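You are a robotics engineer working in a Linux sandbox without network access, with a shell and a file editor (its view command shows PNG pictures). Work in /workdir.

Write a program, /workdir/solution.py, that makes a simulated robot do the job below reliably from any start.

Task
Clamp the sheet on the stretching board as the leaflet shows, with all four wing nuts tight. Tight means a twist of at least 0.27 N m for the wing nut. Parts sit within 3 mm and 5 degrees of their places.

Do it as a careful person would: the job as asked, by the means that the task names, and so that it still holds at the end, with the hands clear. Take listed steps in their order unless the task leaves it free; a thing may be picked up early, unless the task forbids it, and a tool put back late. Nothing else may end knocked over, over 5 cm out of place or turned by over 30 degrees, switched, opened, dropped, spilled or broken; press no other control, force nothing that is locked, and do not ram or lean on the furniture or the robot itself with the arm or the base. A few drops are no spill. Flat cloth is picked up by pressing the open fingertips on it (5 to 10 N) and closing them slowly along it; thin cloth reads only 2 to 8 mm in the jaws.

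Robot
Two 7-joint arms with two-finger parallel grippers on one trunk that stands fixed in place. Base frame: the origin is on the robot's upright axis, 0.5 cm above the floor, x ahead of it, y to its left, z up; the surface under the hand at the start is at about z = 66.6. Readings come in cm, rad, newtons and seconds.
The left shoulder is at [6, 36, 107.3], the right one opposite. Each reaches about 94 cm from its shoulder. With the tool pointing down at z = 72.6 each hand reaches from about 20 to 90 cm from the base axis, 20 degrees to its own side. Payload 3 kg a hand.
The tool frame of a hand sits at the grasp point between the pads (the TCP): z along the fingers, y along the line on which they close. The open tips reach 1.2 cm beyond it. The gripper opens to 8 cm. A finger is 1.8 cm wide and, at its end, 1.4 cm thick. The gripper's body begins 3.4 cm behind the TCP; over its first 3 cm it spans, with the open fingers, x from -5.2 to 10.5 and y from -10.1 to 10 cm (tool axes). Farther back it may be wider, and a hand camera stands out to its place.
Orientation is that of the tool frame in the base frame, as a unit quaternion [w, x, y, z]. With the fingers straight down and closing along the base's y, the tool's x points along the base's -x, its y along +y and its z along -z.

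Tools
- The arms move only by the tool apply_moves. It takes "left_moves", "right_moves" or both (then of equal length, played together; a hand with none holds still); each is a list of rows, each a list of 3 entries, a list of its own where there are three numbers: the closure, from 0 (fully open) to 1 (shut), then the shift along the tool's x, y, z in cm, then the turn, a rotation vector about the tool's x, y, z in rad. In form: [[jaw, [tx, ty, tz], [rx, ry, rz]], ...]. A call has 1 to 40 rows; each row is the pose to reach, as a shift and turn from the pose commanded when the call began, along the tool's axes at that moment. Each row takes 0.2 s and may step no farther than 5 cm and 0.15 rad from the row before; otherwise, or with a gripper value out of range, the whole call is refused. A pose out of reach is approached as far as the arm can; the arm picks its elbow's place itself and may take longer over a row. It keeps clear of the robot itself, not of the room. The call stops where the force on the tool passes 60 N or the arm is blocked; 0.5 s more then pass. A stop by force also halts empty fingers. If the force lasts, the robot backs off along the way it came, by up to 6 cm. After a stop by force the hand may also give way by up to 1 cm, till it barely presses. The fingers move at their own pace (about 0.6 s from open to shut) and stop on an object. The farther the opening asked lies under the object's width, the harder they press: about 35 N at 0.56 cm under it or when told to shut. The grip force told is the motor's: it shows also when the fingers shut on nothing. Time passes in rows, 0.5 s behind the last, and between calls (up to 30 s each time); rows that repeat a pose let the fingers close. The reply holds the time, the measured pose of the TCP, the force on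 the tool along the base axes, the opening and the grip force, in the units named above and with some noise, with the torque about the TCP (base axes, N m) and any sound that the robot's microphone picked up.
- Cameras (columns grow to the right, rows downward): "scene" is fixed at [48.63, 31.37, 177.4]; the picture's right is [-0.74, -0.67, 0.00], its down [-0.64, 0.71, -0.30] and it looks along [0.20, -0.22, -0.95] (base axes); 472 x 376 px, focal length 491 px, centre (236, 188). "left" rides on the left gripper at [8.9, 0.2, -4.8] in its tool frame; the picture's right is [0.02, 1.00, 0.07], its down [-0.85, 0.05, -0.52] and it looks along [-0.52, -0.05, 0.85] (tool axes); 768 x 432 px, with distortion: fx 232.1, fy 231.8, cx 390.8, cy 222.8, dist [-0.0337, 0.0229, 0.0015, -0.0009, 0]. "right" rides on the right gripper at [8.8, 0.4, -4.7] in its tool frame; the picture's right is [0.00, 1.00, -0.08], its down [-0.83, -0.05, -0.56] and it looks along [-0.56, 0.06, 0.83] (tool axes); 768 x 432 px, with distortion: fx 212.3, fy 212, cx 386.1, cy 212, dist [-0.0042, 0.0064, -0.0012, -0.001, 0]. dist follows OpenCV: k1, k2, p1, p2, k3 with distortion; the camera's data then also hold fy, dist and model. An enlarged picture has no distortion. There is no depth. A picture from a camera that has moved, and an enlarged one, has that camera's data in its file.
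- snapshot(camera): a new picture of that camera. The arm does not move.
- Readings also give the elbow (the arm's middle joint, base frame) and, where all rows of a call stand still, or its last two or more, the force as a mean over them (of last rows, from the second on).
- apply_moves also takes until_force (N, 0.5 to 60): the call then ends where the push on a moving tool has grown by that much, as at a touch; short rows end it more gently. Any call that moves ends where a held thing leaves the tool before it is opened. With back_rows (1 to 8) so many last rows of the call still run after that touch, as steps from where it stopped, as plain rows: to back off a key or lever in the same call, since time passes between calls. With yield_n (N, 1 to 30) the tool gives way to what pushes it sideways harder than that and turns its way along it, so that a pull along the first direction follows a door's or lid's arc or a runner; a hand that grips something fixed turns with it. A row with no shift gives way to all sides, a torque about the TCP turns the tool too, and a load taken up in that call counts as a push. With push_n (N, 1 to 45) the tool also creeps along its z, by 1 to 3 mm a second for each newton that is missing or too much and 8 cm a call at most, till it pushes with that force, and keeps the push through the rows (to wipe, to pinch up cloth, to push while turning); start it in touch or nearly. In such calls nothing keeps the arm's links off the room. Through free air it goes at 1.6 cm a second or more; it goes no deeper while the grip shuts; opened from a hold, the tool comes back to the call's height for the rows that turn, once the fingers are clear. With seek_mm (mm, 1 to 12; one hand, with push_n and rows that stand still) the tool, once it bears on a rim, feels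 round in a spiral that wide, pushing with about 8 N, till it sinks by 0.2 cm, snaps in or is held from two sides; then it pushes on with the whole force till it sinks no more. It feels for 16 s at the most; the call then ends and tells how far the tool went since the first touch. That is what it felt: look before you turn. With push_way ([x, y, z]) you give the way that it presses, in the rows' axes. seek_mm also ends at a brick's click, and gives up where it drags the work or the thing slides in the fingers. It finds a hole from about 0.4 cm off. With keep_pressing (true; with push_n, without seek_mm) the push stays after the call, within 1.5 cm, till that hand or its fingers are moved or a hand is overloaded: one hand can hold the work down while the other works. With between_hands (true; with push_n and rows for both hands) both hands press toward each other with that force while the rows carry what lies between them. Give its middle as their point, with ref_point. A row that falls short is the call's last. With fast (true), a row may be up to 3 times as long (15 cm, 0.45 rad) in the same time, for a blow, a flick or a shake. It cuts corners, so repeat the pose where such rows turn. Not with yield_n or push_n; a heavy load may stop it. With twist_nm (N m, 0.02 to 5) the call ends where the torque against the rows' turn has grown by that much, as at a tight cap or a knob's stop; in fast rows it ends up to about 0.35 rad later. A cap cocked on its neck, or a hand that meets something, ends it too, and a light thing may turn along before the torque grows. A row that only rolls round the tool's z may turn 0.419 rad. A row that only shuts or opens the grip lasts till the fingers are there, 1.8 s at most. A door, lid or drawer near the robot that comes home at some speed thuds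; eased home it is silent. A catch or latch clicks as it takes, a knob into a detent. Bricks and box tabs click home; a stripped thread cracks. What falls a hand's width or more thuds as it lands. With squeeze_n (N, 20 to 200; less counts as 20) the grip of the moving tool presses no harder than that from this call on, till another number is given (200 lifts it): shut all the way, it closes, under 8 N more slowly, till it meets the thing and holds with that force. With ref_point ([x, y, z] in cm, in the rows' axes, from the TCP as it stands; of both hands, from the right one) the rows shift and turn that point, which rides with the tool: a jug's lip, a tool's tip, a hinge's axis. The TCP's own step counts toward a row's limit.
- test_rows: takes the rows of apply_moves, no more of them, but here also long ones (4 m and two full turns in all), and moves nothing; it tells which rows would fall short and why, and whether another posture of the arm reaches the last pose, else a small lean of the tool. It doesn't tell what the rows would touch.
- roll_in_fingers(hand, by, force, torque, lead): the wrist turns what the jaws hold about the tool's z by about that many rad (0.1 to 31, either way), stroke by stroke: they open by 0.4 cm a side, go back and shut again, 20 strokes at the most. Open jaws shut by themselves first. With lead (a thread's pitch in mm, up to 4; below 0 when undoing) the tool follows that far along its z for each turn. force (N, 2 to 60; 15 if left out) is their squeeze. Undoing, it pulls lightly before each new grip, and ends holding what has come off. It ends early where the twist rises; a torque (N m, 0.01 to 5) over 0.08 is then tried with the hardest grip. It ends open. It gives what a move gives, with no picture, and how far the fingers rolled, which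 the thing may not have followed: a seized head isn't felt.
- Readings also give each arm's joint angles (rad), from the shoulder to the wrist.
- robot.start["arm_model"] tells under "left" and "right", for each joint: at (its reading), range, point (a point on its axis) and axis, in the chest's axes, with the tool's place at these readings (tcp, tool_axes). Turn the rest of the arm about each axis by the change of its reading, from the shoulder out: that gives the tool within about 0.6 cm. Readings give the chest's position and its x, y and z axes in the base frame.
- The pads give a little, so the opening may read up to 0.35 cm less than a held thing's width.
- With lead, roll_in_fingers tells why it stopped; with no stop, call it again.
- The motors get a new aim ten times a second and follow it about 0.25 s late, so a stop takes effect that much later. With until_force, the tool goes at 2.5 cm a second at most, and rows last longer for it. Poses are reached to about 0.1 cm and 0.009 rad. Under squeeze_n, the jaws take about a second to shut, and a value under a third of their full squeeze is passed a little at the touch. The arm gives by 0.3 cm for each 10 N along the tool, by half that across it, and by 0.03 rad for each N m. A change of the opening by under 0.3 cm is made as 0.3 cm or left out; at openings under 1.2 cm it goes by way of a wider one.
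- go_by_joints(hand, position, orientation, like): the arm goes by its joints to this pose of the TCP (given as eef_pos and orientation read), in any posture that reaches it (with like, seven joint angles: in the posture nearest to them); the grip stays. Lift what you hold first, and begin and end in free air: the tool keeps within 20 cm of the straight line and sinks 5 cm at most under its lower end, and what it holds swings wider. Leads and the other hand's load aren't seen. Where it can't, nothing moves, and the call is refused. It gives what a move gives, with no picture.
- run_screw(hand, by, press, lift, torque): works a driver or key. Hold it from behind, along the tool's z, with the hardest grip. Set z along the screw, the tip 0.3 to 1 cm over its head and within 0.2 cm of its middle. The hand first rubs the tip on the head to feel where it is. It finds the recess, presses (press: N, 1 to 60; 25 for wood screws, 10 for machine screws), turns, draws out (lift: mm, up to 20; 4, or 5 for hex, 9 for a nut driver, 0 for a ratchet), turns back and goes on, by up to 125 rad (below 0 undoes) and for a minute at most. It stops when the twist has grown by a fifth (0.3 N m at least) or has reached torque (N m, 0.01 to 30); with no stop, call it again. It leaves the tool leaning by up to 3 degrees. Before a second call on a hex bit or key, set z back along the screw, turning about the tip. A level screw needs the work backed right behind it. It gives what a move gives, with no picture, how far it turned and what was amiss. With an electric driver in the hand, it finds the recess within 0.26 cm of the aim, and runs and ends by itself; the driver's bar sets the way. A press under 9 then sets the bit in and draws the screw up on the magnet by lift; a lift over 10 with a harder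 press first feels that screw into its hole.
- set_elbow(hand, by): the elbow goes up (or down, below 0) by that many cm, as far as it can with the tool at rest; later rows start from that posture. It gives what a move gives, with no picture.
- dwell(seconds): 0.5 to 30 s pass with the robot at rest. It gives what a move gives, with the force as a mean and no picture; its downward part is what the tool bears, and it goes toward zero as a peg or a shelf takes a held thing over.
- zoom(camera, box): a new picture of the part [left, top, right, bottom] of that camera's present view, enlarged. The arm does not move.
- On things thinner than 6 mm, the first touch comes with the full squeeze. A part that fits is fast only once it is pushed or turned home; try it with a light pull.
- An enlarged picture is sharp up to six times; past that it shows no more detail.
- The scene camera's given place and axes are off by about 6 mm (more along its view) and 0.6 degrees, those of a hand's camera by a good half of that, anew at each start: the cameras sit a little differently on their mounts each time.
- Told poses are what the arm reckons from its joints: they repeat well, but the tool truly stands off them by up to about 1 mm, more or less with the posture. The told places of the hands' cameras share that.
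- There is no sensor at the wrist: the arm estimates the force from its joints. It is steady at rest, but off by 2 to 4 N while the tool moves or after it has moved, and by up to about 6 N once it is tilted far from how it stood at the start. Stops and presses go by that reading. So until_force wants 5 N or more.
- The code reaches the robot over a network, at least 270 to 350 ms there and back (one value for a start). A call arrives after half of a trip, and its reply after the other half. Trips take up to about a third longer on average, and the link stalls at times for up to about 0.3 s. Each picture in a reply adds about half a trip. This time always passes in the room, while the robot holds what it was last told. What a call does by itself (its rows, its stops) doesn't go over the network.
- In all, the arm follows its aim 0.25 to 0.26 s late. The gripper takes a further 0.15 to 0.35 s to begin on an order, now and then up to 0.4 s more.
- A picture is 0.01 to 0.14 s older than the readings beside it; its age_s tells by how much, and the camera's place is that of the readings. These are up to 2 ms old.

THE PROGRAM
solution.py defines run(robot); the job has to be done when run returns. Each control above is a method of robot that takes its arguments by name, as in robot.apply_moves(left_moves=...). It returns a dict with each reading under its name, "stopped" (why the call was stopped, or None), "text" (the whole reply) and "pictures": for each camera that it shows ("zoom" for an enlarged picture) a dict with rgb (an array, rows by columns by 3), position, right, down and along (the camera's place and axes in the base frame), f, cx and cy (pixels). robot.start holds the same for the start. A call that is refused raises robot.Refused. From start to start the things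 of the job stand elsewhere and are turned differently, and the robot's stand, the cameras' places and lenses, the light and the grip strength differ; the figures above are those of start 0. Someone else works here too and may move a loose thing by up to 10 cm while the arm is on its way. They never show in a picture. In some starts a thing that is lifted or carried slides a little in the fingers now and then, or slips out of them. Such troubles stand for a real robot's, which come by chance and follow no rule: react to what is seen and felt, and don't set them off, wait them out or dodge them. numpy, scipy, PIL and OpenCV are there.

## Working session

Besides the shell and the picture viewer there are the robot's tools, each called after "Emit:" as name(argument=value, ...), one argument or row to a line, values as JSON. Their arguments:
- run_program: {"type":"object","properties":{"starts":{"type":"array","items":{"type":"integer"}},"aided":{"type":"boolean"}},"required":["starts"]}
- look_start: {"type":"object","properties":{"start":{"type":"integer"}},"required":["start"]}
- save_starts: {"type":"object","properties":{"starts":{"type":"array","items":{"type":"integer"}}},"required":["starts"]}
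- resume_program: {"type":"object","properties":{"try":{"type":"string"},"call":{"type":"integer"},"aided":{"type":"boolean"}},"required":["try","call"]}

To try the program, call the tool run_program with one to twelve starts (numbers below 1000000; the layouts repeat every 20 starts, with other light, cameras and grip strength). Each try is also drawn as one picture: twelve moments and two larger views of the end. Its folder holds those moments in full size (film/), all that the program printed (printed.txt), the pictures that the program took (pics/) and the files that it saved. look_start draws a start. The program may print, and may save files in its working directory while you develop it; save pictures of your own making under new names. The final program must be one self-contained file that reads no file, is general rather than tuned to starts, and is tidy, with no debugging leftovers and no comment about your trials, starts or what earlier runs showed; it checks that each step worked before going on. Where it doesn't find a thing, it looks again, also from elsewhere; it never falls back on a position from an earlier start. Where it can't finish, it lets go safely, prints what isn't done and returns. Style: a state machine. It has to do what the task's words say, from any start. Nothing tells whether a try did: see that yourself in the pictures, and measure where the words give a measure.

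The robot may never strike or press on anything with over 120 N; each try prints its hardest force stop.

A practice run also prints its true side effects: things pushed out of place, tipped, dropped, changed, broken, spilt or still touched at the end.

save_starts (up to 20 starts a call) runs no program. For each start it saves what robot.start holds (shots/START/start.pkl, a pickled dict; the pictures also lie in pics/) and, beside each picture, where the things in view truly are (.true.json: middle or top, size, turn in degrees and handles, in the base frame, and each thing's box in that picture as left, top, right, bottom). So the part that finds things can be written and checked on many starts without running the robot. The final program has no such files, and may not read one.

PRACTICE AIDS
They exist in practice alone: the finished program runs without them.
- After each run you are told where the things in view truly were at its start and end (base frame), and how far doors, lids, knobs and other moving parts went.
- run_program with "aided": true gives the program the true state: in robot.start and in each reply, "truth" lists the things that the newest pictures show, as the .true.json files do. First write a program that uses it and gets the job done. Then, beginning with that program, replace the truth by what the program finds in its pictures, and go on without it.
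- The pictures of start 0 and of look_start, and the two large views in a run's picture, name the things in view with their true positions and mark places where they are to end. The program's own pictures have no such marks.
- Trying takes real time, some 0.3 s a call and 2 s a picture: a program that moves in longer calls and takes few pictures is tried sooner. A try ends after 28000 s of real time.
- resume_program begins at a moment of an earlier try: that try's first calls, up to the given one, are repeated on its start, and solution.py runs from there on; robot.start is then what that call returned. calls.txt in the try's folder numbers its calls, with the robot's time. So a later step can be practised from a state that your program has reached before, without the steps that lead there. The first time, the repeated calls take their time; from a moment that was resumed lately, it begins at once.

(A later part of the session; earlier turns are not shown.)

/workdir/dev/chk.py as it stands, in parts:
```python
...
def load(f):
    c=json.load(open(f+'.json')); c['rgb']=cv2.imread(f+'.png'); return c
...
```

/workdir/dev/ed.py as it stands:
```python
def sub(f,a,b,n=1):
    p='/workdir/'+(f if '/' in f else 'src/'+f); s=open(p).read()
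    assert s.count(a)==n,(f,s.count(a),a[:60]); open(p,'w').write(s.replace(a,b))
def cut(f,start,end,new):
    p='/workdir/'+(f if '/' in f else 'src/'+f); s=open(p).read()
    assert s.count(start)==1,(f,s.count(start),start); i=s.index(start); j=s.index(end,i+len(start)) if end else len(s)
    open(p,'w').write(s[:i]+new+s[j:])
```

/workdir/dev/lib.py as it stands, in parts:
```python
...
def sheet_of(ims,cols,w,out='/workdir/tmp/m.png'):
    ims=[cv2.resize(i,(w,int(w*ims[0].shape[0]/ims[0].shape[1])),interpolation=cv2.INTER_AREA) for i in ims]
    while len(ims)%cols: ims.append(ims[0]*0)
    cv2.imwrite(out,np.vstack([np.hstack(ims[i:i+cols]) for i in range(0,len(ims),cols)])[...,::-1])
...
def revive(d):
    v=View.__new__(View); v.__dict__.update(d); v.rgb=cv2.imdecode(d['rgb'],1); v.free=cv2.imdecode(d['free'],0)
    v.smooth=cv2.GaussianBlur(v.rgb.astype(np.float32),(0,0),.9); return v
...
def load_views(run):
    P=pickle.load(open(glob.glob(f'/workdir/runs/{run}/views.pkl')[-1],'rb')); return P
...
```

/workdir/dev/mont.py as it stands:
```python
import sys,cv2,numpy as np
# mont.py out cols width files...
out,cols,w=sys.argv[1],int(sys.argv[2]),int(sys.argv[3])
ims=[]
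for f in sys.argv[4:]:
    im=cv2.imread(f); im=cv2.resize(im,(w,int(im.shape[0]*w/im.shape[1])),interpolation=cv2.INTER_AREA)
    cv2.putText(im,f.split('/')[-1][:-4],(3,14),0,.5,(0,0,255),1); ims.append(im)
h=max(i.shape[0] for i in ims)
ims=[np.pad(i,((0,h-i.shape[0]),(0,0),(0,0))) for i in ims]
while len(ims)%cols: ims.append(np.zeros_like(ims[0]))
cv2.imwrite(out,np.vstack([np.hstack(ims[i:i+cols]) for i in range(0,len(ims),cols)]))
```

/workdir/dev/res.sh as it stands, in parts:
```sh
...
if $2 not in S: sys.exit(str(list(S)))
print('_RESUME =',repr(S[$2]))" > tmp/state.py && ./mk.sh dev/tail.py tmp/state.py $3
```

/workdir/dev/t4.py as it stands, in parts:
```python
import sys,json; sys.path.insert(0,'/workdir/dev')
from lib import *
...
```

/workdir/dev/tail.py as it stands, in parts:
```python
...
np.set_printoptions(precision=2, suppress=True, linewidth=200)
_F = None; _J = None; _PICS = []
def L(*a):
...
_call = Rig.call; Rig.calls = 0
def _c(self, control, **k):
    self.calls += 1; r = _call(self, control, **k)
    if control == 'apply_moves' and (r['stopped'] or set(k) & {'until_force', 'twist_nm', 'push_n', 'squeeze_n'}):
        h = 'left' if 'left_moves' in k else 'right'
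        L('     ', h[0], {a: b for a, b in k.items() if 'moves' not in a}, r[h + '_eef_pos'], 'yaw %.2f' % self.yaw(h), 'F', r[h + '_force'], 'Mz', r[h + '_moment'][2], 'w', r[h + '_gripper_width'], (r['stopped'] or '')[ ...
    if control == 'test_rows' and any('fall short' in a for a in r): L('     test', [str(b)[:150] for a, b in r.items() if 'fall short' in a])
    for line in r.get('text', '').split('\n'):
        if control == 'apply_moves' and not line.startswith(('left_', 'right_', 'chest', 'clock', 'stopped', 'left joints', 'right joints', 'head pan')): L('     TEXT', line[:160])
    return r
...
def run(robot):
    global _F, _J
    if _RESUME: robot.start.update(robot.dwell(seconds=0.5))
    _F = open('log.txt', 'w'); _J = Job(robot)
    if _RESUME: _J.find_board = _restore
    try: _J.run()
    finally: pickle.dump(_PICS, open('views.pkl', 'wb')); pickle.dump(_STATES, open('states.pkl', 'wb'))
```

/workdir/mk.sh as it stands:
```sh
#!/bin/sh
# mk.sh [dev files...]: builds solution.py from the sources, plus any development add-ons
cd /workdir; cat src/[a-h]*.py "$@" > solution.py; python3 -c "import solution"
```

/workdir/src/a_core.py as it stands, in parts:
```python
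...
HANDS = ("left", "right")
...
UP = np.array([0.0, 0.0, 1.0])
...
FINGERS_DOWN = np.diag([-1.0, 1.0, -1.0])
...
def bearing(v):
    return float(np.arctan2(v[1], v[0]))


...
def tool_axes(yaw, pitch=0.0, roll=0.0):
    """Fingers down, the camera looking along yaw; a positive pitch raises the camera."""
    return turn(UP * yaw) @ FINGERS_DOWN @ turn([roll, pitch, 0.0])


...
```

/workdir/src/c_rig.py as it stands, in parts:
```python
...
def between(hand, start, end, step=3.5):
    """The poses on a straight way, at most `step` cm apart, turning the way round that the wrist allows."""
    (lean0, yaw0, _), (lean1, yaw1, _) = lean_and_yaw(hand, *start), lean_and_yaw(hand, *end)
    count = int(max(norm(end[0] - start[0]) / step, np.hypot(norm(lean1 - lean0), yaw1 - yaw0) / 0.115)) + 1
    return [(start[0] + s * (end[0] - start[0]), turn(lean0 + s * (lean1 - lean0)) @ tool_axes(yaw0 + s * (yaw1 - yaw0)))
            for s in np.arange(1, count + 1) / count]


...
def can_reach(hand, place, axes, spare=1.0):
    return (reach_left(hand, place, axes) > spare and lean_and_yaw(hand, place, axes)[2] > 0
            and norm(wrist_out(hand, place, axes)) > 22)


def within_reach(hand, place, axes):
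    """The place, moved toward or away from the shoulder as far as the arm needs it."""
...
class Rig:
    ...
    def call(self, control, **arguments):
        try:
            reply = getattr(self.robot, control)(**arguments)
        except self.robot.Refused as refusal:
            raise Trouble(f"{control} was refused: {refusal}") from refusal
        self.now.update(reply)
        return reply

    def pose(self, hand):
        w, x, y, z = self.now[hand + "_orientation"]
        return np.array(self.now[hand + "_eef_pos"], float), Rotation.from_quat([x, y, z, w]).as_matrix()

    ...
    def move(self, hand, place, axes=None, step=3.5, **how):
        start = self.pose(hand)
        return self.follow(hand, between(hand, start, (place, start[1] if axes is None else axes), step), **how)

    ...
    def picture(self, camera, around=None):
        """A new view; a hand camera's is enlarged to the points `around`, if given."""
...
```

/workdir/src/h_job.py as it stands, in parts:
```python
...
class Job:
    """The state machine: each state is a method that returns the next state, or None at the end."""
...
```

```bash
cd /workdir; awk '$1>380' runs/017_start107/log.txt | grep -v "until_force\|choose ->\|fit_board\|find_surr\|room_in\|survey ->" | cut -c1-215 | head -42; echo; grep -B6 "left the tool\|no wing nut is" runs/017_start112/log.txt | cut -c1-200 | sed -n 4,18p
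```

```text
 382.4 #192    fit in take shift [ 0.07 -0.04 -0.06] turn [0.01 0.02 0.01] sup [0.98] TRUE [56.4, -28.0, 65.7] y-26.0 t90
 389.3 #195       r {'squeeze_n': 25} [56.03, -27.84, 66.48] yaw -0.46 F [0.6, 1.3, 2.2] Mz 0.21 w 1.5 
 390.7 #196  plan_nut -> put_down q35 [[-0.1, -0.1], [0.1, -0.4]]
 390.7 #197    put_down -> ([50.55  6.73 67.57], yaw -0.79 pitch 0.00) 
 402.5 #202  put_down -> choose q35 [[-0.1, -0.1], [0.1, -0.2]]
 410.1 #206    measure_nut -> nut[51.45  6.97 66.76] x[ 0.64 -0.71  0.3 ] z[-0.75 -0.66  0.02] TRUE [50.8, 6.4, 66.8] y-48.0 t90
 410.1 #207      test ['row 4 (row 4: the arm would meet the other arm; short by 6.9 cm and 0.14 rad; no clear posture reaches the last pose from here; it does with the tool ']
 410.1 #208      test ['row 4 (row 4: the arm would meet the other arm; short by 6.1 cm and 0.122 rad; no clear posture reaches the last pose from here; it does with the tool']
 410.1 #209      test ['row 4 (row 4: the arm would meet the other arm; short by 5.4 cm and 0.105 rad; no clear posture reaches the last pose from here; it does with the tool']
 410.1 #210      test ['row 4 (row 4: the arm would meet the other arm; short by 11.8 cm and 0.227 rad; no clear posture reaches the last pose from here)']
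 410.1 #211      test ['row 4 (row 4: the arm would meet the other arm; short by 6.9 cm and 0.14 rad; no clear posture reaches the last pose from here; it does with the tool ']
 410.1 #212      test ['row 4 (row 4: the arm would meet the other arm; short by 6.3 cm and 0.122 rad; no clear posture reaches the last pose from here; it does with the tool']
 410.1 #213      test ['row 4 (row 4: the arm would meet the other arm; short by 5.3 cm and 0.105 rad; no clear posture reaches the last pose from here; it does with the tool']
 410.1 #214      test ['row 4 (row 4: the arm would meet the other arm; short by 7.1 cm and 0.14 rad; no clear posture reaches the last pose from here; it does with the tool ']
 410.1 #215      test ['row 3, 4 (row 3: the arm would meet the other arm; short by 0.9 cm and 0.017 rad; no clear posture reaches the last pose from here)']
 410.1 #216      test ['row 4 (row 4: the arm would meet the other arm; short by 5.9 cm and 0.105 rad; no clear posture reaches the last pose from here; it does with the tool']
 410.1 #217      test ['row 4 (row 4: the arm would meet the other arm; short by 5.3 cm and 0.105 rad; no clear posture reaches the last pose from here; it does with the tool']
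 410.1 #218      test ['row 4 (row 4: the arm would meet the other arm; short by 6.9 cm and 0.157 rad; no clear posture reaches the last pose from here; it does with the tool']
 410.1 #219      test ['row 4 (row 4: the arm would meet the other arm; short by 7.1 cm and 0.14 rad; no clear posture reaches the last pose from here; it does with the tool ']
 410.1 #220      test ['row 3, 4 (row 3: the arm would meet the other arm; short by 0.9 cm and 0.017 rad; no clear posture reaches the last pose from here)']
 410.1 #221      test ['row 7, 8, 9 (row 7: the arm would meet the other arm; short by 0.9 cm and 0.07 rad; no clear posture reaches the last pose from here)']
 410.1 #222      test ['row 7, 8, 9 (row 7: the arm would meet the other arm; short by 0.6 cm and 0.052 rad; no clear posture reaches the last pose from here)']
 410.1 #222    nut_grasp -> None 
 410.1 #222   !! plan_nut there is no way to take hold of a wing nut
 418.3 #224  recover -> survey q35 [[-0.1, -0.1], [0.4, -0.6]]
 455.1 #244    loose [('short', [48.7, -6.0, 67.6]), ('nut', [61.1, 31.0, 65.0]), ('nut', [51.1, 6.5, 66.2]), ('nut', [49.3, -38.7, 64.5]), ('nut', [46.3, 37.2, 65.0])] table 64.52
 472.1 #249    measure_nut -> nut[51.45  6.98 66.76] x[ 0.64 -0.71  0.3 ] z[-0.75 -0.66  0.02] TRUE [50.8, 6.4, 66.8] y-48.0 t90
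 472.1 #250      test ['row 3, 4 (row 3: the arm would meet the other arm; short by 3.0 cm and 0.052 rad; no clear posture reaches the last pose from here)']
 472.1 #251      test ['row 3, 4 (row 3: the arm would meet the other arm; short by 1.9 cm and 0.035 rad; no clear posture reaches the last pose from here)']
 472.1 #252      test ['row 4 (row 4: the arm would meet the other arm; short by 12.7 cm and 0.244 rad; no clear posture reaches the last pose from here)']
 472.1 #253      test ['row 3, 4 (row 3: the arm would meet the other arm; short by 5.9 cm and 0.122 rad; no clear posture reaches the last pose from here)']
 472.1 #254      test ['row 3, 4 (row 3: the arm would meet the other arm; short by 3.0 cm and 0.052 rad; no clear posture reaches the last pose from here)']
 472.1 #255      test ['row 3, 4 (row 3: the arm would meet the other arm; short by 2.2 cm and 0.035 rad; no clear posture reaches the last pose from here)']
 472.1 #256      test ['row 4 (row 4: the arm would meet the other arm; short by 12.3 cm and 0.227 rad; no clear posture reaches the last pose from here)']
 472.1 #257      test ['row 3, 4 (row 3: the arm would meet the other arm; short by 3.4 cm and 0.07 rad; no clear posture reaches the last pose from here)']
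 472.1 #258      test ['row 3, 4 (row 3: the arm would meet the other arm; short by 6.7 cm and 0.157 rad; no clear posture reaches the last pose from here)']
 472.1 #259      test ['row 3, 4 (row 3: the arm would meet the other arm; short by 1.0 cm and 0.017 rad; no clear posture reaches the last pose from here)']
 472.1 #260      test ['row 4 (row 4: the arm would meet the other arm; short by 12.3 cm and 0.227 rad; no clear posture reaches the last pose from here)']
 472.1 #261      test ['row 3, 4 (row 3: the arm would meet the other arm; short by 2.9 cm and 0.07 rad; no clear posture reaches the last pose from here)']
 472.1 #262      test ['row 3, 4 (row 3: the arm would meet the other arm; short by 3.6 cm and 0.07 rad; no clear posture reaches the last pose from here)']
 472.1 #263      test ['row 3, 4 (row 3: the arm would meet the other arm; short by 6.7 cm and 0.157 rad; no clear posture reaches the last pose from here)']
 472.1 #264      test ['row 6, 7, 8, 9 (row 6: the arm would meet the other arm; short by 4.5 cm and 0.401 rad; no clear posture reaches the last pose from here)']

1294.1 #637      TEXT head pan, tilt: [-0.07, 0.899]
1297.2 #639      TEXT head pan, tilt: [-0.07, 0.899]
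1297.2 #640    measure_nut -> None TRUE [43.5, 2.6, 86.3] y-152.0 t118
1297.2 #640   !! plan_nut no wing nut is where one was seen
--
3523.4 #1908    fit in take shift [-0.02 -0.01  0.06] turn [ 0.   -0.01 -0.01] sup [1.] TRUE [43.3, 0.5, 86.3] y-135.0 t118
3525.3 #1909      TEXT head pan, tilt: [-0.07, 0.899]
3528.3 #1910       l {'until_force': 8} [42.95, 0.82, 86.91] yaw -0.79 F [0.3, 2.3, -0.2] Mz 0.03 w 5.25 
3528.3 #1910      TEXT head pan, tilt: [-0.07, 0.899]
3530.7 #1911       l {'squeeze_n': 25} [42.95, 0.82, 86.91] yaw -0.79 F [0.4, 2.4, -0.2] Mz 0.04 w 3.89 
3530.7 #1911      TEXT head pan, tilt: [-0.07, 0.899]
3532.2 #1912       l {} [43.02, 0.82, 89.9] yaw -0.79 F [-0.5, 1.1, 0.5] Mz -0.27 w 3.51 stopped in row 3 (left hand): the held thing left the tool; the commanded pose i
3532.2 #1912      TEXT head pan, tilt: [-0.07, 0.899]
3532.2 #1912   !! plan_nut stopped in row 3 (left hand): the held thing left the tool; the commanded pose is now the measured one
--
```

```bash
cd /workdir && grep -B3 "no longer" runs/017_start101/log.txt | cut -c1-200; grep -h "room_in\|bar_on_studs\|press_bar" runs/017_start*/log.txt | awk '$1<450' | cut -c1-60 | tr '\n' ';' | tr -s ' '; ls runs/017_start107/film | tr '\n' ' '
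```

```text
 316.8 #151    measure_stud -> [32.38 23.13 73.36] off [-0.03 -0.06  0.02] kz 1.022
 323.3 #155    measure_stud -> [56.17 26.61 73.4 ] off [-0.05 -0.05  0.06] kz 1.022
 327.6 #157    fit in take shift [0. 0. 0.] turn [0. 0. 0.] sup [0.] TRUE [45.8, 43.8, 70.4] y-162.0 t0
 327.6 #157   !! fetch_bar the long part is no longer where it was seen
 111.9 #52 room_in_front -> 26.89 ; 173.2 #82 bar_on_studs -> 0.01 ; 241.3 #113 bar_on_studs -> 0.00 ; 299.1 #143 bar_on_studs -> 0.20 ; 365.8 #178 room_in_front -> 22.89 ; 429.8 #210 bar_on_studs -> 0.10 ; 109.0 #52 room_in_front -> 35.29 ; 162.2 #82 bar_on_studs -> -0.17 ; 236.3 #122 bar_on_studs -> -0.12 ; 304.5 #154 bar_on_studs -> 0.35 ; 368.7 #185 bar_on_studs -> -0.07 ; 114.7 #52 room_in_front -> 23.13 ; 179.0 #81 bar_on_studs -> -0.08 ; 343.0 #172 bar_on_studs -> 0.04 ; 416.9 #205 bar_on_studs -> 1.26 ; 416.9 #205 check_bar -> press_bar q35 [[-0.1, -0.1], [0.3,; 439.1 #211 press_bar -> choose q35 [[-0.1, -0.1], [0.2, -0; 108.3 #52 room_in_front -> 28.65 ; 161.8 #80 bar_on_studs -> -0.05 ; 223.6 #111 bar_on_studs -> -0.01 ; 290.3 #142 bar_on_studs -> 0.03 ; 359.0 #174 bar_on_studs -> 0.01 ;00_0s.png 01_45s.png 02_73s.png 03_111s.png 04_155s.png 05_198s.png 06_283s.png 07_356s.png 08_500s.png 09_701s.png 10_783s.png 11_886s.png 
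```

```bash
cd /workdir && grep -v "test \[" runs/017_start107/log.txt | grep -B4 -m3 "l {} .*blocked" | cut -c1-230; sed -n 378,384p runs/017_start107/calls.txt | cut -c1-150; python3 dev/mont.py tmp/m.png 3 600 runs/017_start107/film/09* runs/017_start107/film/10* runs/017_start107/film/11*
```

```text
 618.6 #355    loose [('nut', [46.2, 37.2, 65.0]), ('nut', [60.9, 31.0, 65.0]), ('nut', [49.3, -38.7, 64.5]), ('nut', [51.1, 6.4, 66.2])] table 64.52
 618.6 #355  choose -> plan_nut q35 [[0.3, -0.0], [0.5, 0.3]]
 628.4 #359    measure_nut -> nut[46.38 36.59 65.73] x[-0.97 -0.18 -0.14] z[-0.19  0.98  0.04] TRUE [46.2, 37.4, 65.7] y-169.0 t90
 628.4 #360    nut_grasp -> grasp left [46.11 38.07 66.61] yaw -1.39 pitch -0.38 open 4.7 cost 0.35 
 633.8 #361       l {} [46.45, 38.79, 72.88] yaw -1.14 F [-0.3, -0.9, -0.2] Mz -0.06 w 4.7 stopped in row 14 (left hand): the arm was blocked (forearm on something outside
--
 684.9 #385      TEXT stops so far: 1
 687.8 #387      TEXT stops so far: 1
 687.8 #388    measure_nut -> nut[46.34 36.58 65.74] x[-0.97 -0.18 -0.14] z[-0.19  0.98  0.05] TRUE [46.2, 37.4, 65.7] y-169.0 t90
 687.8 #389    nut_grasp -> grasp left [46.06 38.06 66.62] yaw -1.39 pitch -0.38 open 4.7 cost 0.34 
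 693.6 #390       l {} [47.03, 35.48, 73.03] yaw -0.78 F [0.1, -0.9, -1.6] Mz 0.17 w 4.7 stopped in row 11 (left hand): the arm was blocked; the commanded pose is now th
--
 750.2 #416      TEXT hardest press of base, trunk or arm so far: 71 N
 750.2 #416      TEXT stops so far: 2
 750.2 #417    measure_nut -> nut[46.32 36.59 65.8 ] x[-0.97 -0.18 -0.13] z[-0.18  0.98  0.02] TRUE [46.2, 37.4, 65.7] y-169.0 t90
 750.2 #418    nut_grasp -> grasp left [46.05 38.08 66.68] yaw -1.39 pitch -0.38 open 4.7 cost 0.37 
 755.8 #419       l {} [46.94, 36.12, 72.96] yaw -0.81 F [-0.9, -0.3, -1.1] Mz -0.1 w 4.7 stopped in row 11 (left hand): the arm was blocked (forearm on something outside
378 665.0 s snapshot
379 667.8 s apply_moves
380 668.1 s snapshot
381 672.3 s apply_moves
382 672.6 s zoom
383 673.1 s snapshot
384 680.1 s apply_moves
```

View /workdir/tmp/m.png

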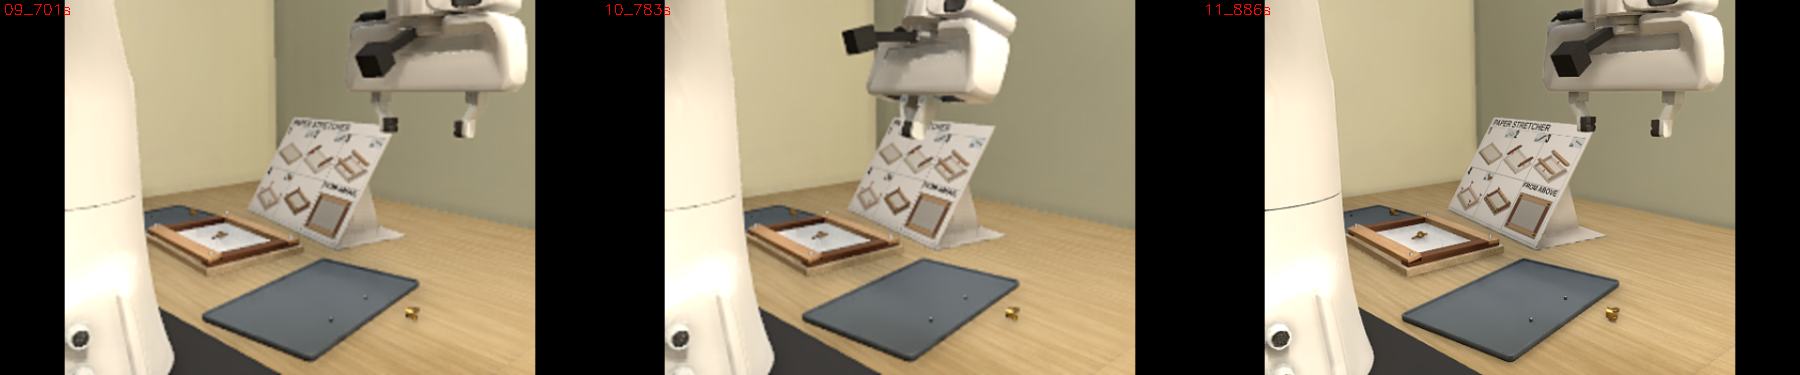

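```bash
cd /workdir && cat > /tmp/e.py <<'EOF'
import sys; sys.path.insert(0,'/workdir/dev')
from ed import *
sub('dev/tail.py',"'head pan'))","'head pan', 'stops so far', 'hardest'))")
sub('dev/tail.py',"r = _call(self, control, **k)\n","r = _call(self, control, **k)\n    for h in HANDS:\n        if control == 'apply_moves' and h + '_moves' in k: _ARM.append((self.calls, h, *self.pose(h), r[h + '_joint angles'], r[h + '_elbow'], k[h + '_moves'], r['clock']))\n")
sub('dev/tail.py',"_PICS = []","_PICS = []; _ARM = []")
sub('dev/tail.py',"pickle.dump(_STATES,","pickle.dump(_ARM, open('arm.pkl', 'wb')); pickle.dump(_STATES,")
EOF
python3 /tmp/e.py; cat > tmp/x.py <<'EOF'
def find_board(J):
    rig, h = J.rig, 'right'; z = rig.pose(h)[0][2] - 12; rs = np.random.RandomState(1)
    rig.move('left', np.array([42, 40, z + 10]))
    def show(tag): print(tag, np.round(rig.now[h + '_joint angles'], 2), rig.now[h + '_elbow'])
    P = np.array([46, -38, z]); rig.move(h, P, FINGERS_DOWN); show('start')
    for yaw, p in ((1.4, 0), (1.4, -.38), (1.4, -.38), (1.4, 0), (0, 0), (-1.4, 0), (-1.4, .38), (0, 0), (2.8, 0), (0, 0)):
        rig.move(h, P, tool_axes(yaw, p), hold=4); show((yaw, p))
    rig.move(h, P, tool_axes(1.4, -.38)); rig.call('set_elbow', hand=h, by=10); show('elbow'); rig.move(h, P + 3 * UP, step=.2); show('after')
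    for i in range(60):
        ax = tool_axes(rs.uniform(-1.6, 2.8), rs.choice([0, 0, -.3, .3, .7])); P = within_reach(h, np.array([rs.uniform(35, 60), rs.uniform(-45, 0), z + rs.uniform(0, 8)]), ax)
        if can_reach(h, P, ax): rig.move(h, P, ax)
Job.find_board = find_board
EOF
./mk.sh dev/tail.py tmp/x.py
```

```text
(no output)
```

Emit:
run_program(
  starts=[107],
  aided=true,
)

```text
start 107: the program ran to its end; ended at 322 s after 87 calls; force stops 0; side effects: none; picture: runs/019_start107/film.png
truly, at the start (base frame, cm): stretching board middle [50.7, 5.9, 66.4], turned 83.0 degrees; short clamp bar middle [47.2, 31.6, 65.7], turned -177.0 degrees; long clamp bar middle [48.2, 25.7, 65.7], turned 4.0 degrees; short clamp bar middle [43.1, -27.8, 65.7], turned -167.0 degrees; long clamp bar middle [44.0, -21.8, 65.7], turned -173.0 degrees; wing nut middle [61.2, 31.1, 65.7], turned 81.0 degrees; wing nut middle [46.3, 37.4, 65.7], turned -169.0 degrees; wing nut middle [56.6, -28.1, 65.7], turned -26.0 degrees; wing nut middle [49.3, -38.9, 65.2], turned 26.0 degrees; clamp bar tray middle [49.3, 31.8, 65.1], turned -90.0 degrees; wing nut tray middle [44.2, -26.1, 65.1], turned -83.0 degrees; stretcher leaflet middle [78.0, 4.7, 76.1], turned -105.0 degrees
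truly, at the end (base frame, cm): stretching board middle [50.7, 5.9, 66.4], turned 83.0 degrees; short clamp bar middle [47.2, 31.6, 65.7], turned -177.0 degrees; long clamp bar middle [48.2, 25.7, 65.7], turned 4.0 degrees; short clamp bar middle [43.1, -27.8, 65.7], turned -167.0 degrees; long clamp bar middle [44.0, -21.8, 65.7], turned -173.0 degrees; wing nut middle [61.2, 31.1, 65.7], turned 81.0 degrees; wing nut middle [46.3, 37.4, 65.7], turned -169.0 degrees; wing nut middle [56.6, -28.1, 65.7], turned -26.0 degrees; wing nut middle [49.3, -38.9, 65.2], turned 26.0 degrees; wing nut tray middle [44.2, -26.1, 65.1], turned -83.0 degrees; clamp bar tray middle [49.3, 31.8, 65.1], turned -90.0 degrees; sample pan tin middle [48.3, -69.6, 66.4], turned -18.0 degrees; teal mailer left inner wall middle [48.8, -77.7, 65.7], turned to -0.0 degrees (shut 90.0, open 0.0); teal mailer left wall top middle [48.5, -80.7, 65.7], turned to -0.0 degrees (shut 90.0, open 0.0); teal mailer left outer wall middle [48.3, -83.8, 65.7], turned to -0.0 degrees (shut 90.0, open 0.0); teal mailer left front ear middle [40.7, -84.1, 65.7], turned to -0.0 degrees (shut 90.0, open 0.0)
truly, parts that move: teal mailer left inner wall turns from 90 (shut) to 0 (open) degrees: -0 at the start, -0 to -0 on the way, -0 at the end; teal mailer left wall top turns from 90 (shut) to 0 (open) degrees: -0 at the start, -0 to -0 on the way, -0 at the end; teal mailer left outer wall turns from 90 (shut) to 0 (open) degrees: -0 at the start, -0 to -0 on the way, -0 at the end; teal mailer left front ear turns from 90 (shut) to 0 (open) degrees: -0 at the start, -0 to -0 on the way, -0 at the end
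start [-0.02  0.13 -0.02  2.72  0.02  0.28 -0.06] [18.4, -36.5, 137.49]
(1.4, 0) [-0.22  0.14  0.16  2.71 -0.08  0.3  -1.39] [18.3, -37.5, 137.5]
(1.4, -0.38) [-0.57  0.17  0.46  2.66  0.8   0.43 -2.26] [18.59, -39.6, 137.19]
(1.4, -0.38) [-0.56  0.17  0.46  2.66  0.8   0.43 -2.26] [18.5, -39.61, 137.31]
(1.4, 0) [-0.23  0.13  0.16  2.72 -0.08  0.28 -1.39] [18.3, -37.51, 137.5]
(0, 0) [-0.02  0.13 -0.02  2.72  0.    0.29 -0.05] [18.39, -36.49, 137.5]
(-1.4, 0) [ 0.18  0.14 -0.21  2.71  0.1   0.3   1.28] [18.5, -35.5, 137.4]
(-1.4, 0.38) [-0.06  0.17 -0.05  2.6   0.7   0.59  0.65] [19.38, -37.27, 137.02]
(0, 0) [ 0.02  0.14 -0.06  2.72  0.05  0.29 -0.08] [18.5, -36.31, 137.51]
(2.8, 0) [-0.4   0.14  0.32  2.72 -0.16  0.29 -2.73] [18.3, -38.42, 137.39]
(0, 0) [ 0.    0.13 -0.05  2.72  0.03  0.3  -0.08] [18.4, -36.41, 137.5]
elbow [-0.47  0.16  0.38  2.66  0.84  0.44 -2.29] [18.6, -38.99, 137.29]
after [-0.47  0.06  0.36  2.68  0.79  0.52 -2.22] [15.81, -37.7, 138.4]
Not done: the stretching board wasn't found.
```

```bash
cd /workdir && grep -v "test \[" runs/017_start107/log.txt | awk '$1>610' | grep "recover\|choose ->\|find_surr\|hardest\|reach" | uniq -f2 | cut -c1-200 | head -20; cat > /tmp/v.py <<'EOF'
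import sys; sys.path.insert(0,'/workdir/dev')
from lib import *
ims=[]
for i in (0,1,2,3,4,5,6,8,9,10,11,13,14,15,16,17,18,19):
    s=pickle.load(open(f'shots/{i}/start.pkl','rb')); ims.append(s['pictures']['scene']['rgb'])
sheet_of(ims,6,320)
EOF
python3 /tmp/v.py; ls runs/017_start107/pics | sed -n '1,3p;$p'; grep -i "blocked" runs/017_start107/calls.txt | head -3
```

```text
 618.6 #355    find_surroundings -> (([49.44 31.98  0.01], [ 44.41 -26.2    0.12]), {'leaflet': 'B[78.49  3.89 76.2 ]', 'wall 1': 'B[ 62.8   65.93 114.52]'}) 
 618.6 #355  choose -> plan_nut q35 [[0.3, -0.0], [0.5, 0.3]]
 636.2 #363  recover -> survey q35 [[0.7, -0.7], [0.5, 0.3]]
 672.3 #383    find_surroundings -> (([49.43 31.99  0.01], [ 44.43 -26.22   0.12]), {'leaflet': 'B[78.45  4.31 76.2 ]', 'wall 1': 'B[ 64.76  65.85 114.52]'}) 
 672.3 #383  choose -> plan_nut q35 [[2.0, -0.7], [0.7, -0.3]]
 693.6 #390      TEXT hardest press of base, trunk or arm so far: 71 N
 696.0 #392  recover -> survey q35 [[0.7, -1.1], [0.5, 0.2]]
 701.2 #393      TEXT hardest press of base, trunk or arm so far: 71 N
 734.6 #412    find_surroundings -> (([49.38 32.01  0.01], [ 44.41 -26.17   0.12]), {'leaflet': 'B[78.44  4.23 76.2 ]', 'wall 1': 'B[ 65.75  65.76 114.52]'}) 
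 734.6 #412  choose -> plan_nut q35 [[0.9, 0.5], [0.7, -0.3]]
 742.5 #413      TEXT hardest press of base, trunk or arm so far: 71 N
 758.2 #421  recover -> survey q35 [[0.7, -1.0], [0.5, 0.2]]
 763.4 #422      TEXT hardest press of base, trunk or arm so far: 71 N
 796.6 #441    find_surroundings -> (([49.39 32.03  0.01], [ 44.44 -26.25   0.12]), {'leaflet': 'B[78.5   3.96 76.2 ]', 'wall 1': 'B[ 63.81  66.   114.52]'}) 
 796.6 #441  choose -> plan_nut q35 [[2.0, -0.8], [0.7, -0.3]]
 804.6 #442      TEXT hardest press of base, trunk or arm so far: 71 N
 819.6 #450  recover -> survey q35 [[0.7, -1.1], [0.5, 0.2]]
 824.4 #451      TEXT hardest press of base, trunk or arm so far: 71 N
 858.3 #470    find_surroundings -> (([49.45 32.02  0.01], [ 44.42 -26.15   0.12]), {'leaflet': 'B[78.47  4.38 76.2 ]', 'wall 1': 'B[ 69.78  65.42 114.52]'}) 
 858.3 #470  choose -> plan_nut q35 [[1.9, -0.8], [0.7, -0.3]]
000_left.json
000_left.png
000_right.json
526_zoom.png
```

View /workdir/tmp/m.png

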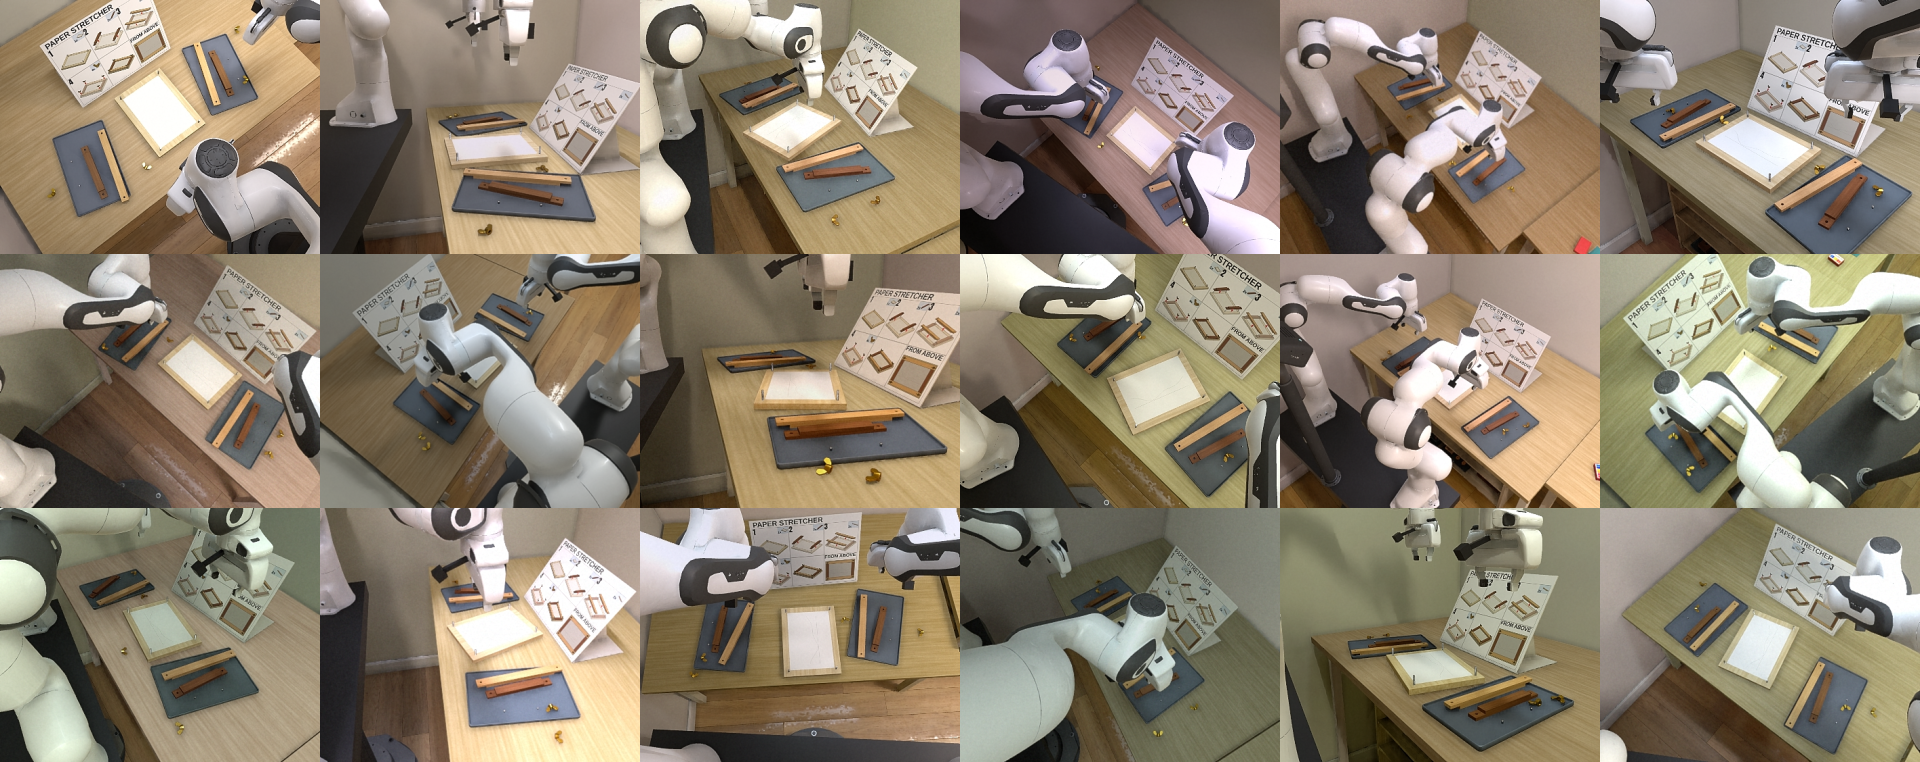

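```bash
cd /workdir && python3 - <<'EOF'
import sys; sys.path.insert(0,'/workdir/dev')
from lib import *
for p in load_views('017_start107'):
    if p['call'] in (359,388): print(p['pose'][0], bearing(-p['pose'][1][:,0]))
EOF
cat > tmp/x.py <<'EOF'
def find_board(J):
    rig, h = J.rig, 'left'
    rig.move('right', np.array([52, -12, 105]), tool_axes(1.9, -0.85))
    def show(tag): print(tag, rig.now[h + '_eef_pos'], np.round(rig.now[h + '_joint angles'], 2), rig.now[h + '_elbow'], rig.now[h + '_force'])
    show(rig.move(h, np.array([46, 33, 73.]), FINGERS_DOWN))
    for s in (.3, .5, .6, .7, .8, .9, 1):
        st = rig.move(h, np.array([46.1, 33 + 5 * s, 73.]), between(h, (np.array([46, 33, 73.]), FINGERS_DOWN), (np.array([46, 33, 73.]), tool_axes(-1.39, -.38)), 1)[int(s * 12)][1]); show(st)
        if st: break
    rig.picture('right'); rig.picture('left')
Job.find_board = find_board
EOF
./mk.sh dev/tail.py tmp/x.py
```

```text
[47.92 42.67 72.81] 0.027966274414674707
[48.3  33.7  72.83] 0.03605846212541152
```

Emit:
run_program(
  starts=[107],
  aided=true,
)

```text
start 107: the program ran to its end; ended at 17 s after 11 calls; force stops 0; side effects: none; picture: runs/020_start107/film.png
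truly, at the start (base frame, cm): stretching board middle [50.7, 5.9, 66.4], turned 83.0 degrees; short clamp bar middle [47.2, 31.6, 65.7], turned -177.0 degrees; long clamp bar middle [48.2, 25.7, 65.7], turned 4.0 degrees; short clamp bar middle [43.1, -27.8, 65.7], turned -167.0 degrees; long clamp bar middle [44.0, -21.8, 65.7], turned -173.0 degrees; wing nut middle [61.2, 31.1, 65.7], turned 81.0 degrees; wing nut middle [46.3, 37.4, 65.7], turned -169.0 degrees; wing nut middle [56.6, -28.1, 65.7], turned -26.0 degrees; wing nut middle [49.3, -38.9, 65.2], turned 26.0 degrees; clamp bar tray middle [49.3, 31.8, 65.1], turned -90.0 degrees; wing nut tray middle [44.2, -26.1, 65.1], turned -83.0 degrees; stretcher leaflet middle [78.0, 4.7, 76.1], turned -105.0 degrees
truly, at the end (base frame, cm): stretching board middle [50.7, 5.9, 66.4], turned 83.0 degrees; short clamp bar middle [47.2, 31.6, 65.7], turned -177.0 degrees; long clamp bar middle [48.2, 25.7, 65.7], turned 4.0 degrees; short clamp bar middle [43.1, -27.8, 65.7], turned -167.0 degrees; long clamp bar middle [44.0, -21.8, 65.7], turned -173.0 degrees; wing nut middle [61.2, 31.1, 65.7], turned 81.0 degrees; wing nut middle [46.3, 37.4, 65.7], turned -169.0 degrees; wing nut middle [56.6, -28.1, 65.7], turned -26.0 degrees; wing nut middle [49.3, -38.9, 65.2], turned 26.0 degrees; clamp bar tray middle [49.3, 31.8, 65.1], turned -90.0 degrees; wing nut tray middle [44.2, -26.1, 65.1], turned -83.0 degrees; stretcher leaflet middle [78.0, 4.7, 76.1], turned -105.0 degrees
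None [46.0, 33.0, 73.01] [ 0.06  0.47  0.    2.64 -0.06  0.04  0.12] [27.6, 34.71, 131.8] [0.9, -0.8, 0.0]
None [46.14, 34.47, 73.07] [-0.34  0.5   0.25  2.64 -0.25  0.01 -0.3 ] [27.5, 41.5, 131.29] [0.2, -1.4, -1.7]
None [46.16, 35.51, 72.97] [-0.61  0.55  0.4   2.63 -0.41  0.01 -0.6 ] [26.71, 46.5, 130.21] [0.3, 0.0, -0.3]
None [46.04, 36.01, 72.95] [-0.7   0.57  0.46  2.62 -0.46  0.02 -0.7 ] [26.21, 48.41, 129.8] [-1.0, -0.5, 0.3]
None [46.14, 36.53, 72.98] [-0.79  0.6   0.5   2.62 -0.52  0.03 -0.8 ] [25.6, 50.11, 129.3] [-0.7, -0.8, -1.6]
None [46.11, 36.99, 73.06] [-0.89  0.63  0.56  2.61 -0.57  0.06 -0.92] [24.69, 52.19, 128.6] [-0.1, -0.1, -0.9]
None [46.07, 37.53, 72.93] [-0.97  0.66  0.6   2.6  -0.61  0.08 -1.01] [23.91, 53.8, 127.99] [-0.1, -1.4, -0.9]
stopped in row 3 (left hand): the arm was blocked (forearm on something outside); the commanded pose is now the measured one [45.94, 36.47, 73.09] [-0.97  0.67  0.6   2.61 -0.64  0.06 -1.05] [24.09, 53.92, 127.8] [-1.3, -1.4, -1.3]
Not done: the stretching board wasn't found.
```

```bash
cd /workdir && awk '$1>270 && $1<306' runs/017_start107/log.txt | cut -c1-210; echo; awk '$1>380 && $1<440' runs/017_start112/log.txt | grep -v TEXT | cut -c1-210; cat > /tmp/v.py <<'EOF'
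import sys; sys.path.insert(0,'/workdir/dev')
from lib import *
ims=[]
for r,c in (('017_start107',(154,185)),('017_start112',(205,638,640))):
    for p in load_views(r):
        if p['call'] in c:
            ims.append(revive(p['view']).rgb)
            if p['call']<300: print([(t['name'][:5],t['centre'],t['tilt']) for t in p['truth'] if t['name'].endswith('bar')])
sheet_of(ims,3,640)
EOF
python3 /tmp/v.py
```

```text
 273.0 #138       l {'until_force': 8} [43.3, 25.38, 67.18] yaw 0.07 F [-0.4, -1.2, -0.1] Mz 0.24 w 3.7 
 274.6 #139       l {'squeeze_n': 200} [43.28, 25.38, 67.18] yaw 0.07 F [-0.6, -1.2, -0.2] Mz 0.23 w 2.4 
 276.1 #140  fetch_bar -> seat_bar q35 [[0.0, 0.2], [0.3, 0.1]]
 281.3 #142  see_held_bar -> long[46.93  3.91 70.08] x[-0.14 -0.99  0.  ] z[-0.  0.  1.] TRUE [46.9, 3.9, 70.7] y-98.0 t0 HELD long[-4.99 -0.05  2.21] x[-1.   -0.01  0.  ] z[-0.   -0.01 -1.  ]
 290.4 #147       l {'until_force': 8} [42.99, 12.07, 69.39] yaw -1.69 F [-1.3, -1.7, 0.1] Mz 0.04 w 2.4 
 290.4 #148  see_held_bar -> long[42.33  7.12 67.18] x[-0.13 -0.99 -0.  ] z[-0. -0.  1.] TRUE [42.3, 7.1, 67.8] y-97.0 t0 HELD long[-4.98 -0.05  2.19] x[-1.   -0.01  0.01] z[-0.01 -0.01 -1.  ]
 293.0 #149       l {'until_force': 8} [42.99, 12.03, 68.94] yaw -1.69 F [-1.2, -0.5, -0.8] Mz 0.05 w 2.4 stopped in row 6 (left hand): the force on the tool changed by as much as was as
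 294.8 #150       l {'until_force': 14} [43.0, 12.01, 68.54] yaw -1.69 F [-1.0, 1.0, 8.3] Mz 0.01 w 2.4 
 298.6 #152  seat_bar -> check_bar q35 [[0.1, -0.5], [0.3, 0.1]]
 304.5 #154    fit_board -> ([50.77  5.96  1.44], 0.99) TRUE [50.7, 5.9, 66.4] y82.0 t0
 304.5 #154    bar_on_studs -> 0.35 
 304.5 #154  check_bar -> choose q35 [[0.2, 0.0], [0.3, 0.1]]
 304.5 #155    bar_grasp -> grasp right [ 38.92 -22.47  66.54] yaw 0.12 pitch 0.00 open 3.7 cost -0.06 
 304.5 #155  choose -> fetch_bar q35 [[0.2, 0.0], [0.3, 0.1]]

 381.5 #188       r {'until_force': 8} [37.29, -14.91, 86.1] yaw -0.01 F [1.2, 0.4, -1.3] Mz 0.01 w 4.18 
 383.7 #189       r {'squeeze_n': 200} [37.3, -14.91, 86.11] yaw -0.01 F [-1.1, 1.0, -1.1] Mz -0.1 w 2.85 
 385.5 #190  fetch_bar -> seat_bar q35 [[-0.1, -0.1], [0.4, 0.1]]
 390.4 #192  see_held_bar -> long[50.47  8.8  90.49] x[0.05 1.   0.  ] z[-0.02  0.    1.  ] TRUE [50.5, 8.8, 91.5] y87.0 t2 HELD long[-7.4   0.05  2.2 ] x[-1.    0.    0.01] z[-0.01 -0.02 -1.  ]
 399.1 #196       r {'until_force': 8} [55.04, -1.41, 89.36] yaw 1.53 F [0.8, 2.5, -2.5] Mz 0.02 w 2.85 
 399.1 #197  see_held_bar -> long[55.38  5.98 87.15] x[ 0.04  1.   -0.01] z[-0.    0.01  1.  ] TRUE [55.4, 5.9, 88.2] y87.0 t2 HELD long[-7.39  0.05  2.26] x[-1.    0.    0.01] z[-0.01 -0.02 -1.  ]
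 402.5 #198       r {'until_force': 8} [55.09, -1.38, 88.46] yaw 1.53 F [0.9, 2.0, 0.5] Mz -0.09 w 2.85 stopped in row 10 (right hand): the force on the tool changed by as much as was 
 404.7 #199       r {'until_force': 14} [55.09, -1.38, 88.45] yaw 1.53 F [0.3, 1.2, 0.1] Mz -0.04 w 2.85 stopped in row 6 (right hand): the force on the tool changed by as much as was a
 406.8 #200       r {'until_force': 20} [55.1, -1.36, 88.43] yaw 1.53 F [-1.0, -1.5, 15.5] Mz -0.03 w 2.85 
 410.8 #202  seat_bar -> check_bar q35 [[-0.1, -0.1], [0.4, -0.2]]
 416.9 #204    fit_board -> ([45.52  6.47  1.52], 0.58) TRUE [45.5, 6.5, 86.0] y87.0 t0
 416.9 #204    fit_board -> ([45.52  6.47  1.52], 0.58) TRUE [45.5, 6.5, 86.0] y87.0 t0
 416.9 #205    fit_board -> ([45.53  6.45  1.52], 0.61) TRUE [45.5, 6.5, 86.0] y87.0 t0
 416.9 #205    bar_on_studs -> 1.26 
 416.9 #205  check_bar -> press_bar q35 [[-0.1, -0.1], [0.3, 0.2]]
 428.2 #207       r {'until_force': 12} [55.82, 14.39, 88.65] yaw -0.04 F [1.0, 1.4, -0.1] Mz -0.05 w 0.0 stopped in row 25 (right hand): the force on the tool changed by as much as was 
 437.9 #210       r {'until_force': 12} [55.01, -2.38, 88.63] yaw -0.05 F [1.1, 1.7, 1.0] Mz -0.06 w 0.0 stopped in row 26 (right hand): the force on the tool changed by as much as was 
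 439.1 #211  press_bar -> choose q35 [[-0.1, -0.1], [0.2, -0.1]]
 439.1 #212    bar_grasp -> grasp left [44.6  29.85 85.51] yaw 0.17 pitch 0.00 open 3.5 cost 0.16 
 439.1 #212  choose -> fetch_bar q35 [[-0.1, -0.1], [0.2, -0.1]]
[('short', [52.2, 17.6, 66.8], 0), ('long ', [42.4, 7.0, 67.1], 10), ('short', [49.0, -5.7, 66.8], 0), ('long ', [44.0, -21.8, 65.7], 0)]
[('short', [52.2, 17.6, 66.8], 0), ('long ', [42.4, 7.0, 67.1], 11), ('short', [49.0, -5.7, 66.8], 0), ('long ', [58.9, 4.9, 66.8], 0)]
[('short', [46.1, 20.4, 86.5], 0), ('long ', [51.9, 31.1, 84.9], 0), ('short', [44.8, -7.3, 86.5], 0), ('long ', [55.5, 6.0, 87.0], 2)]
```

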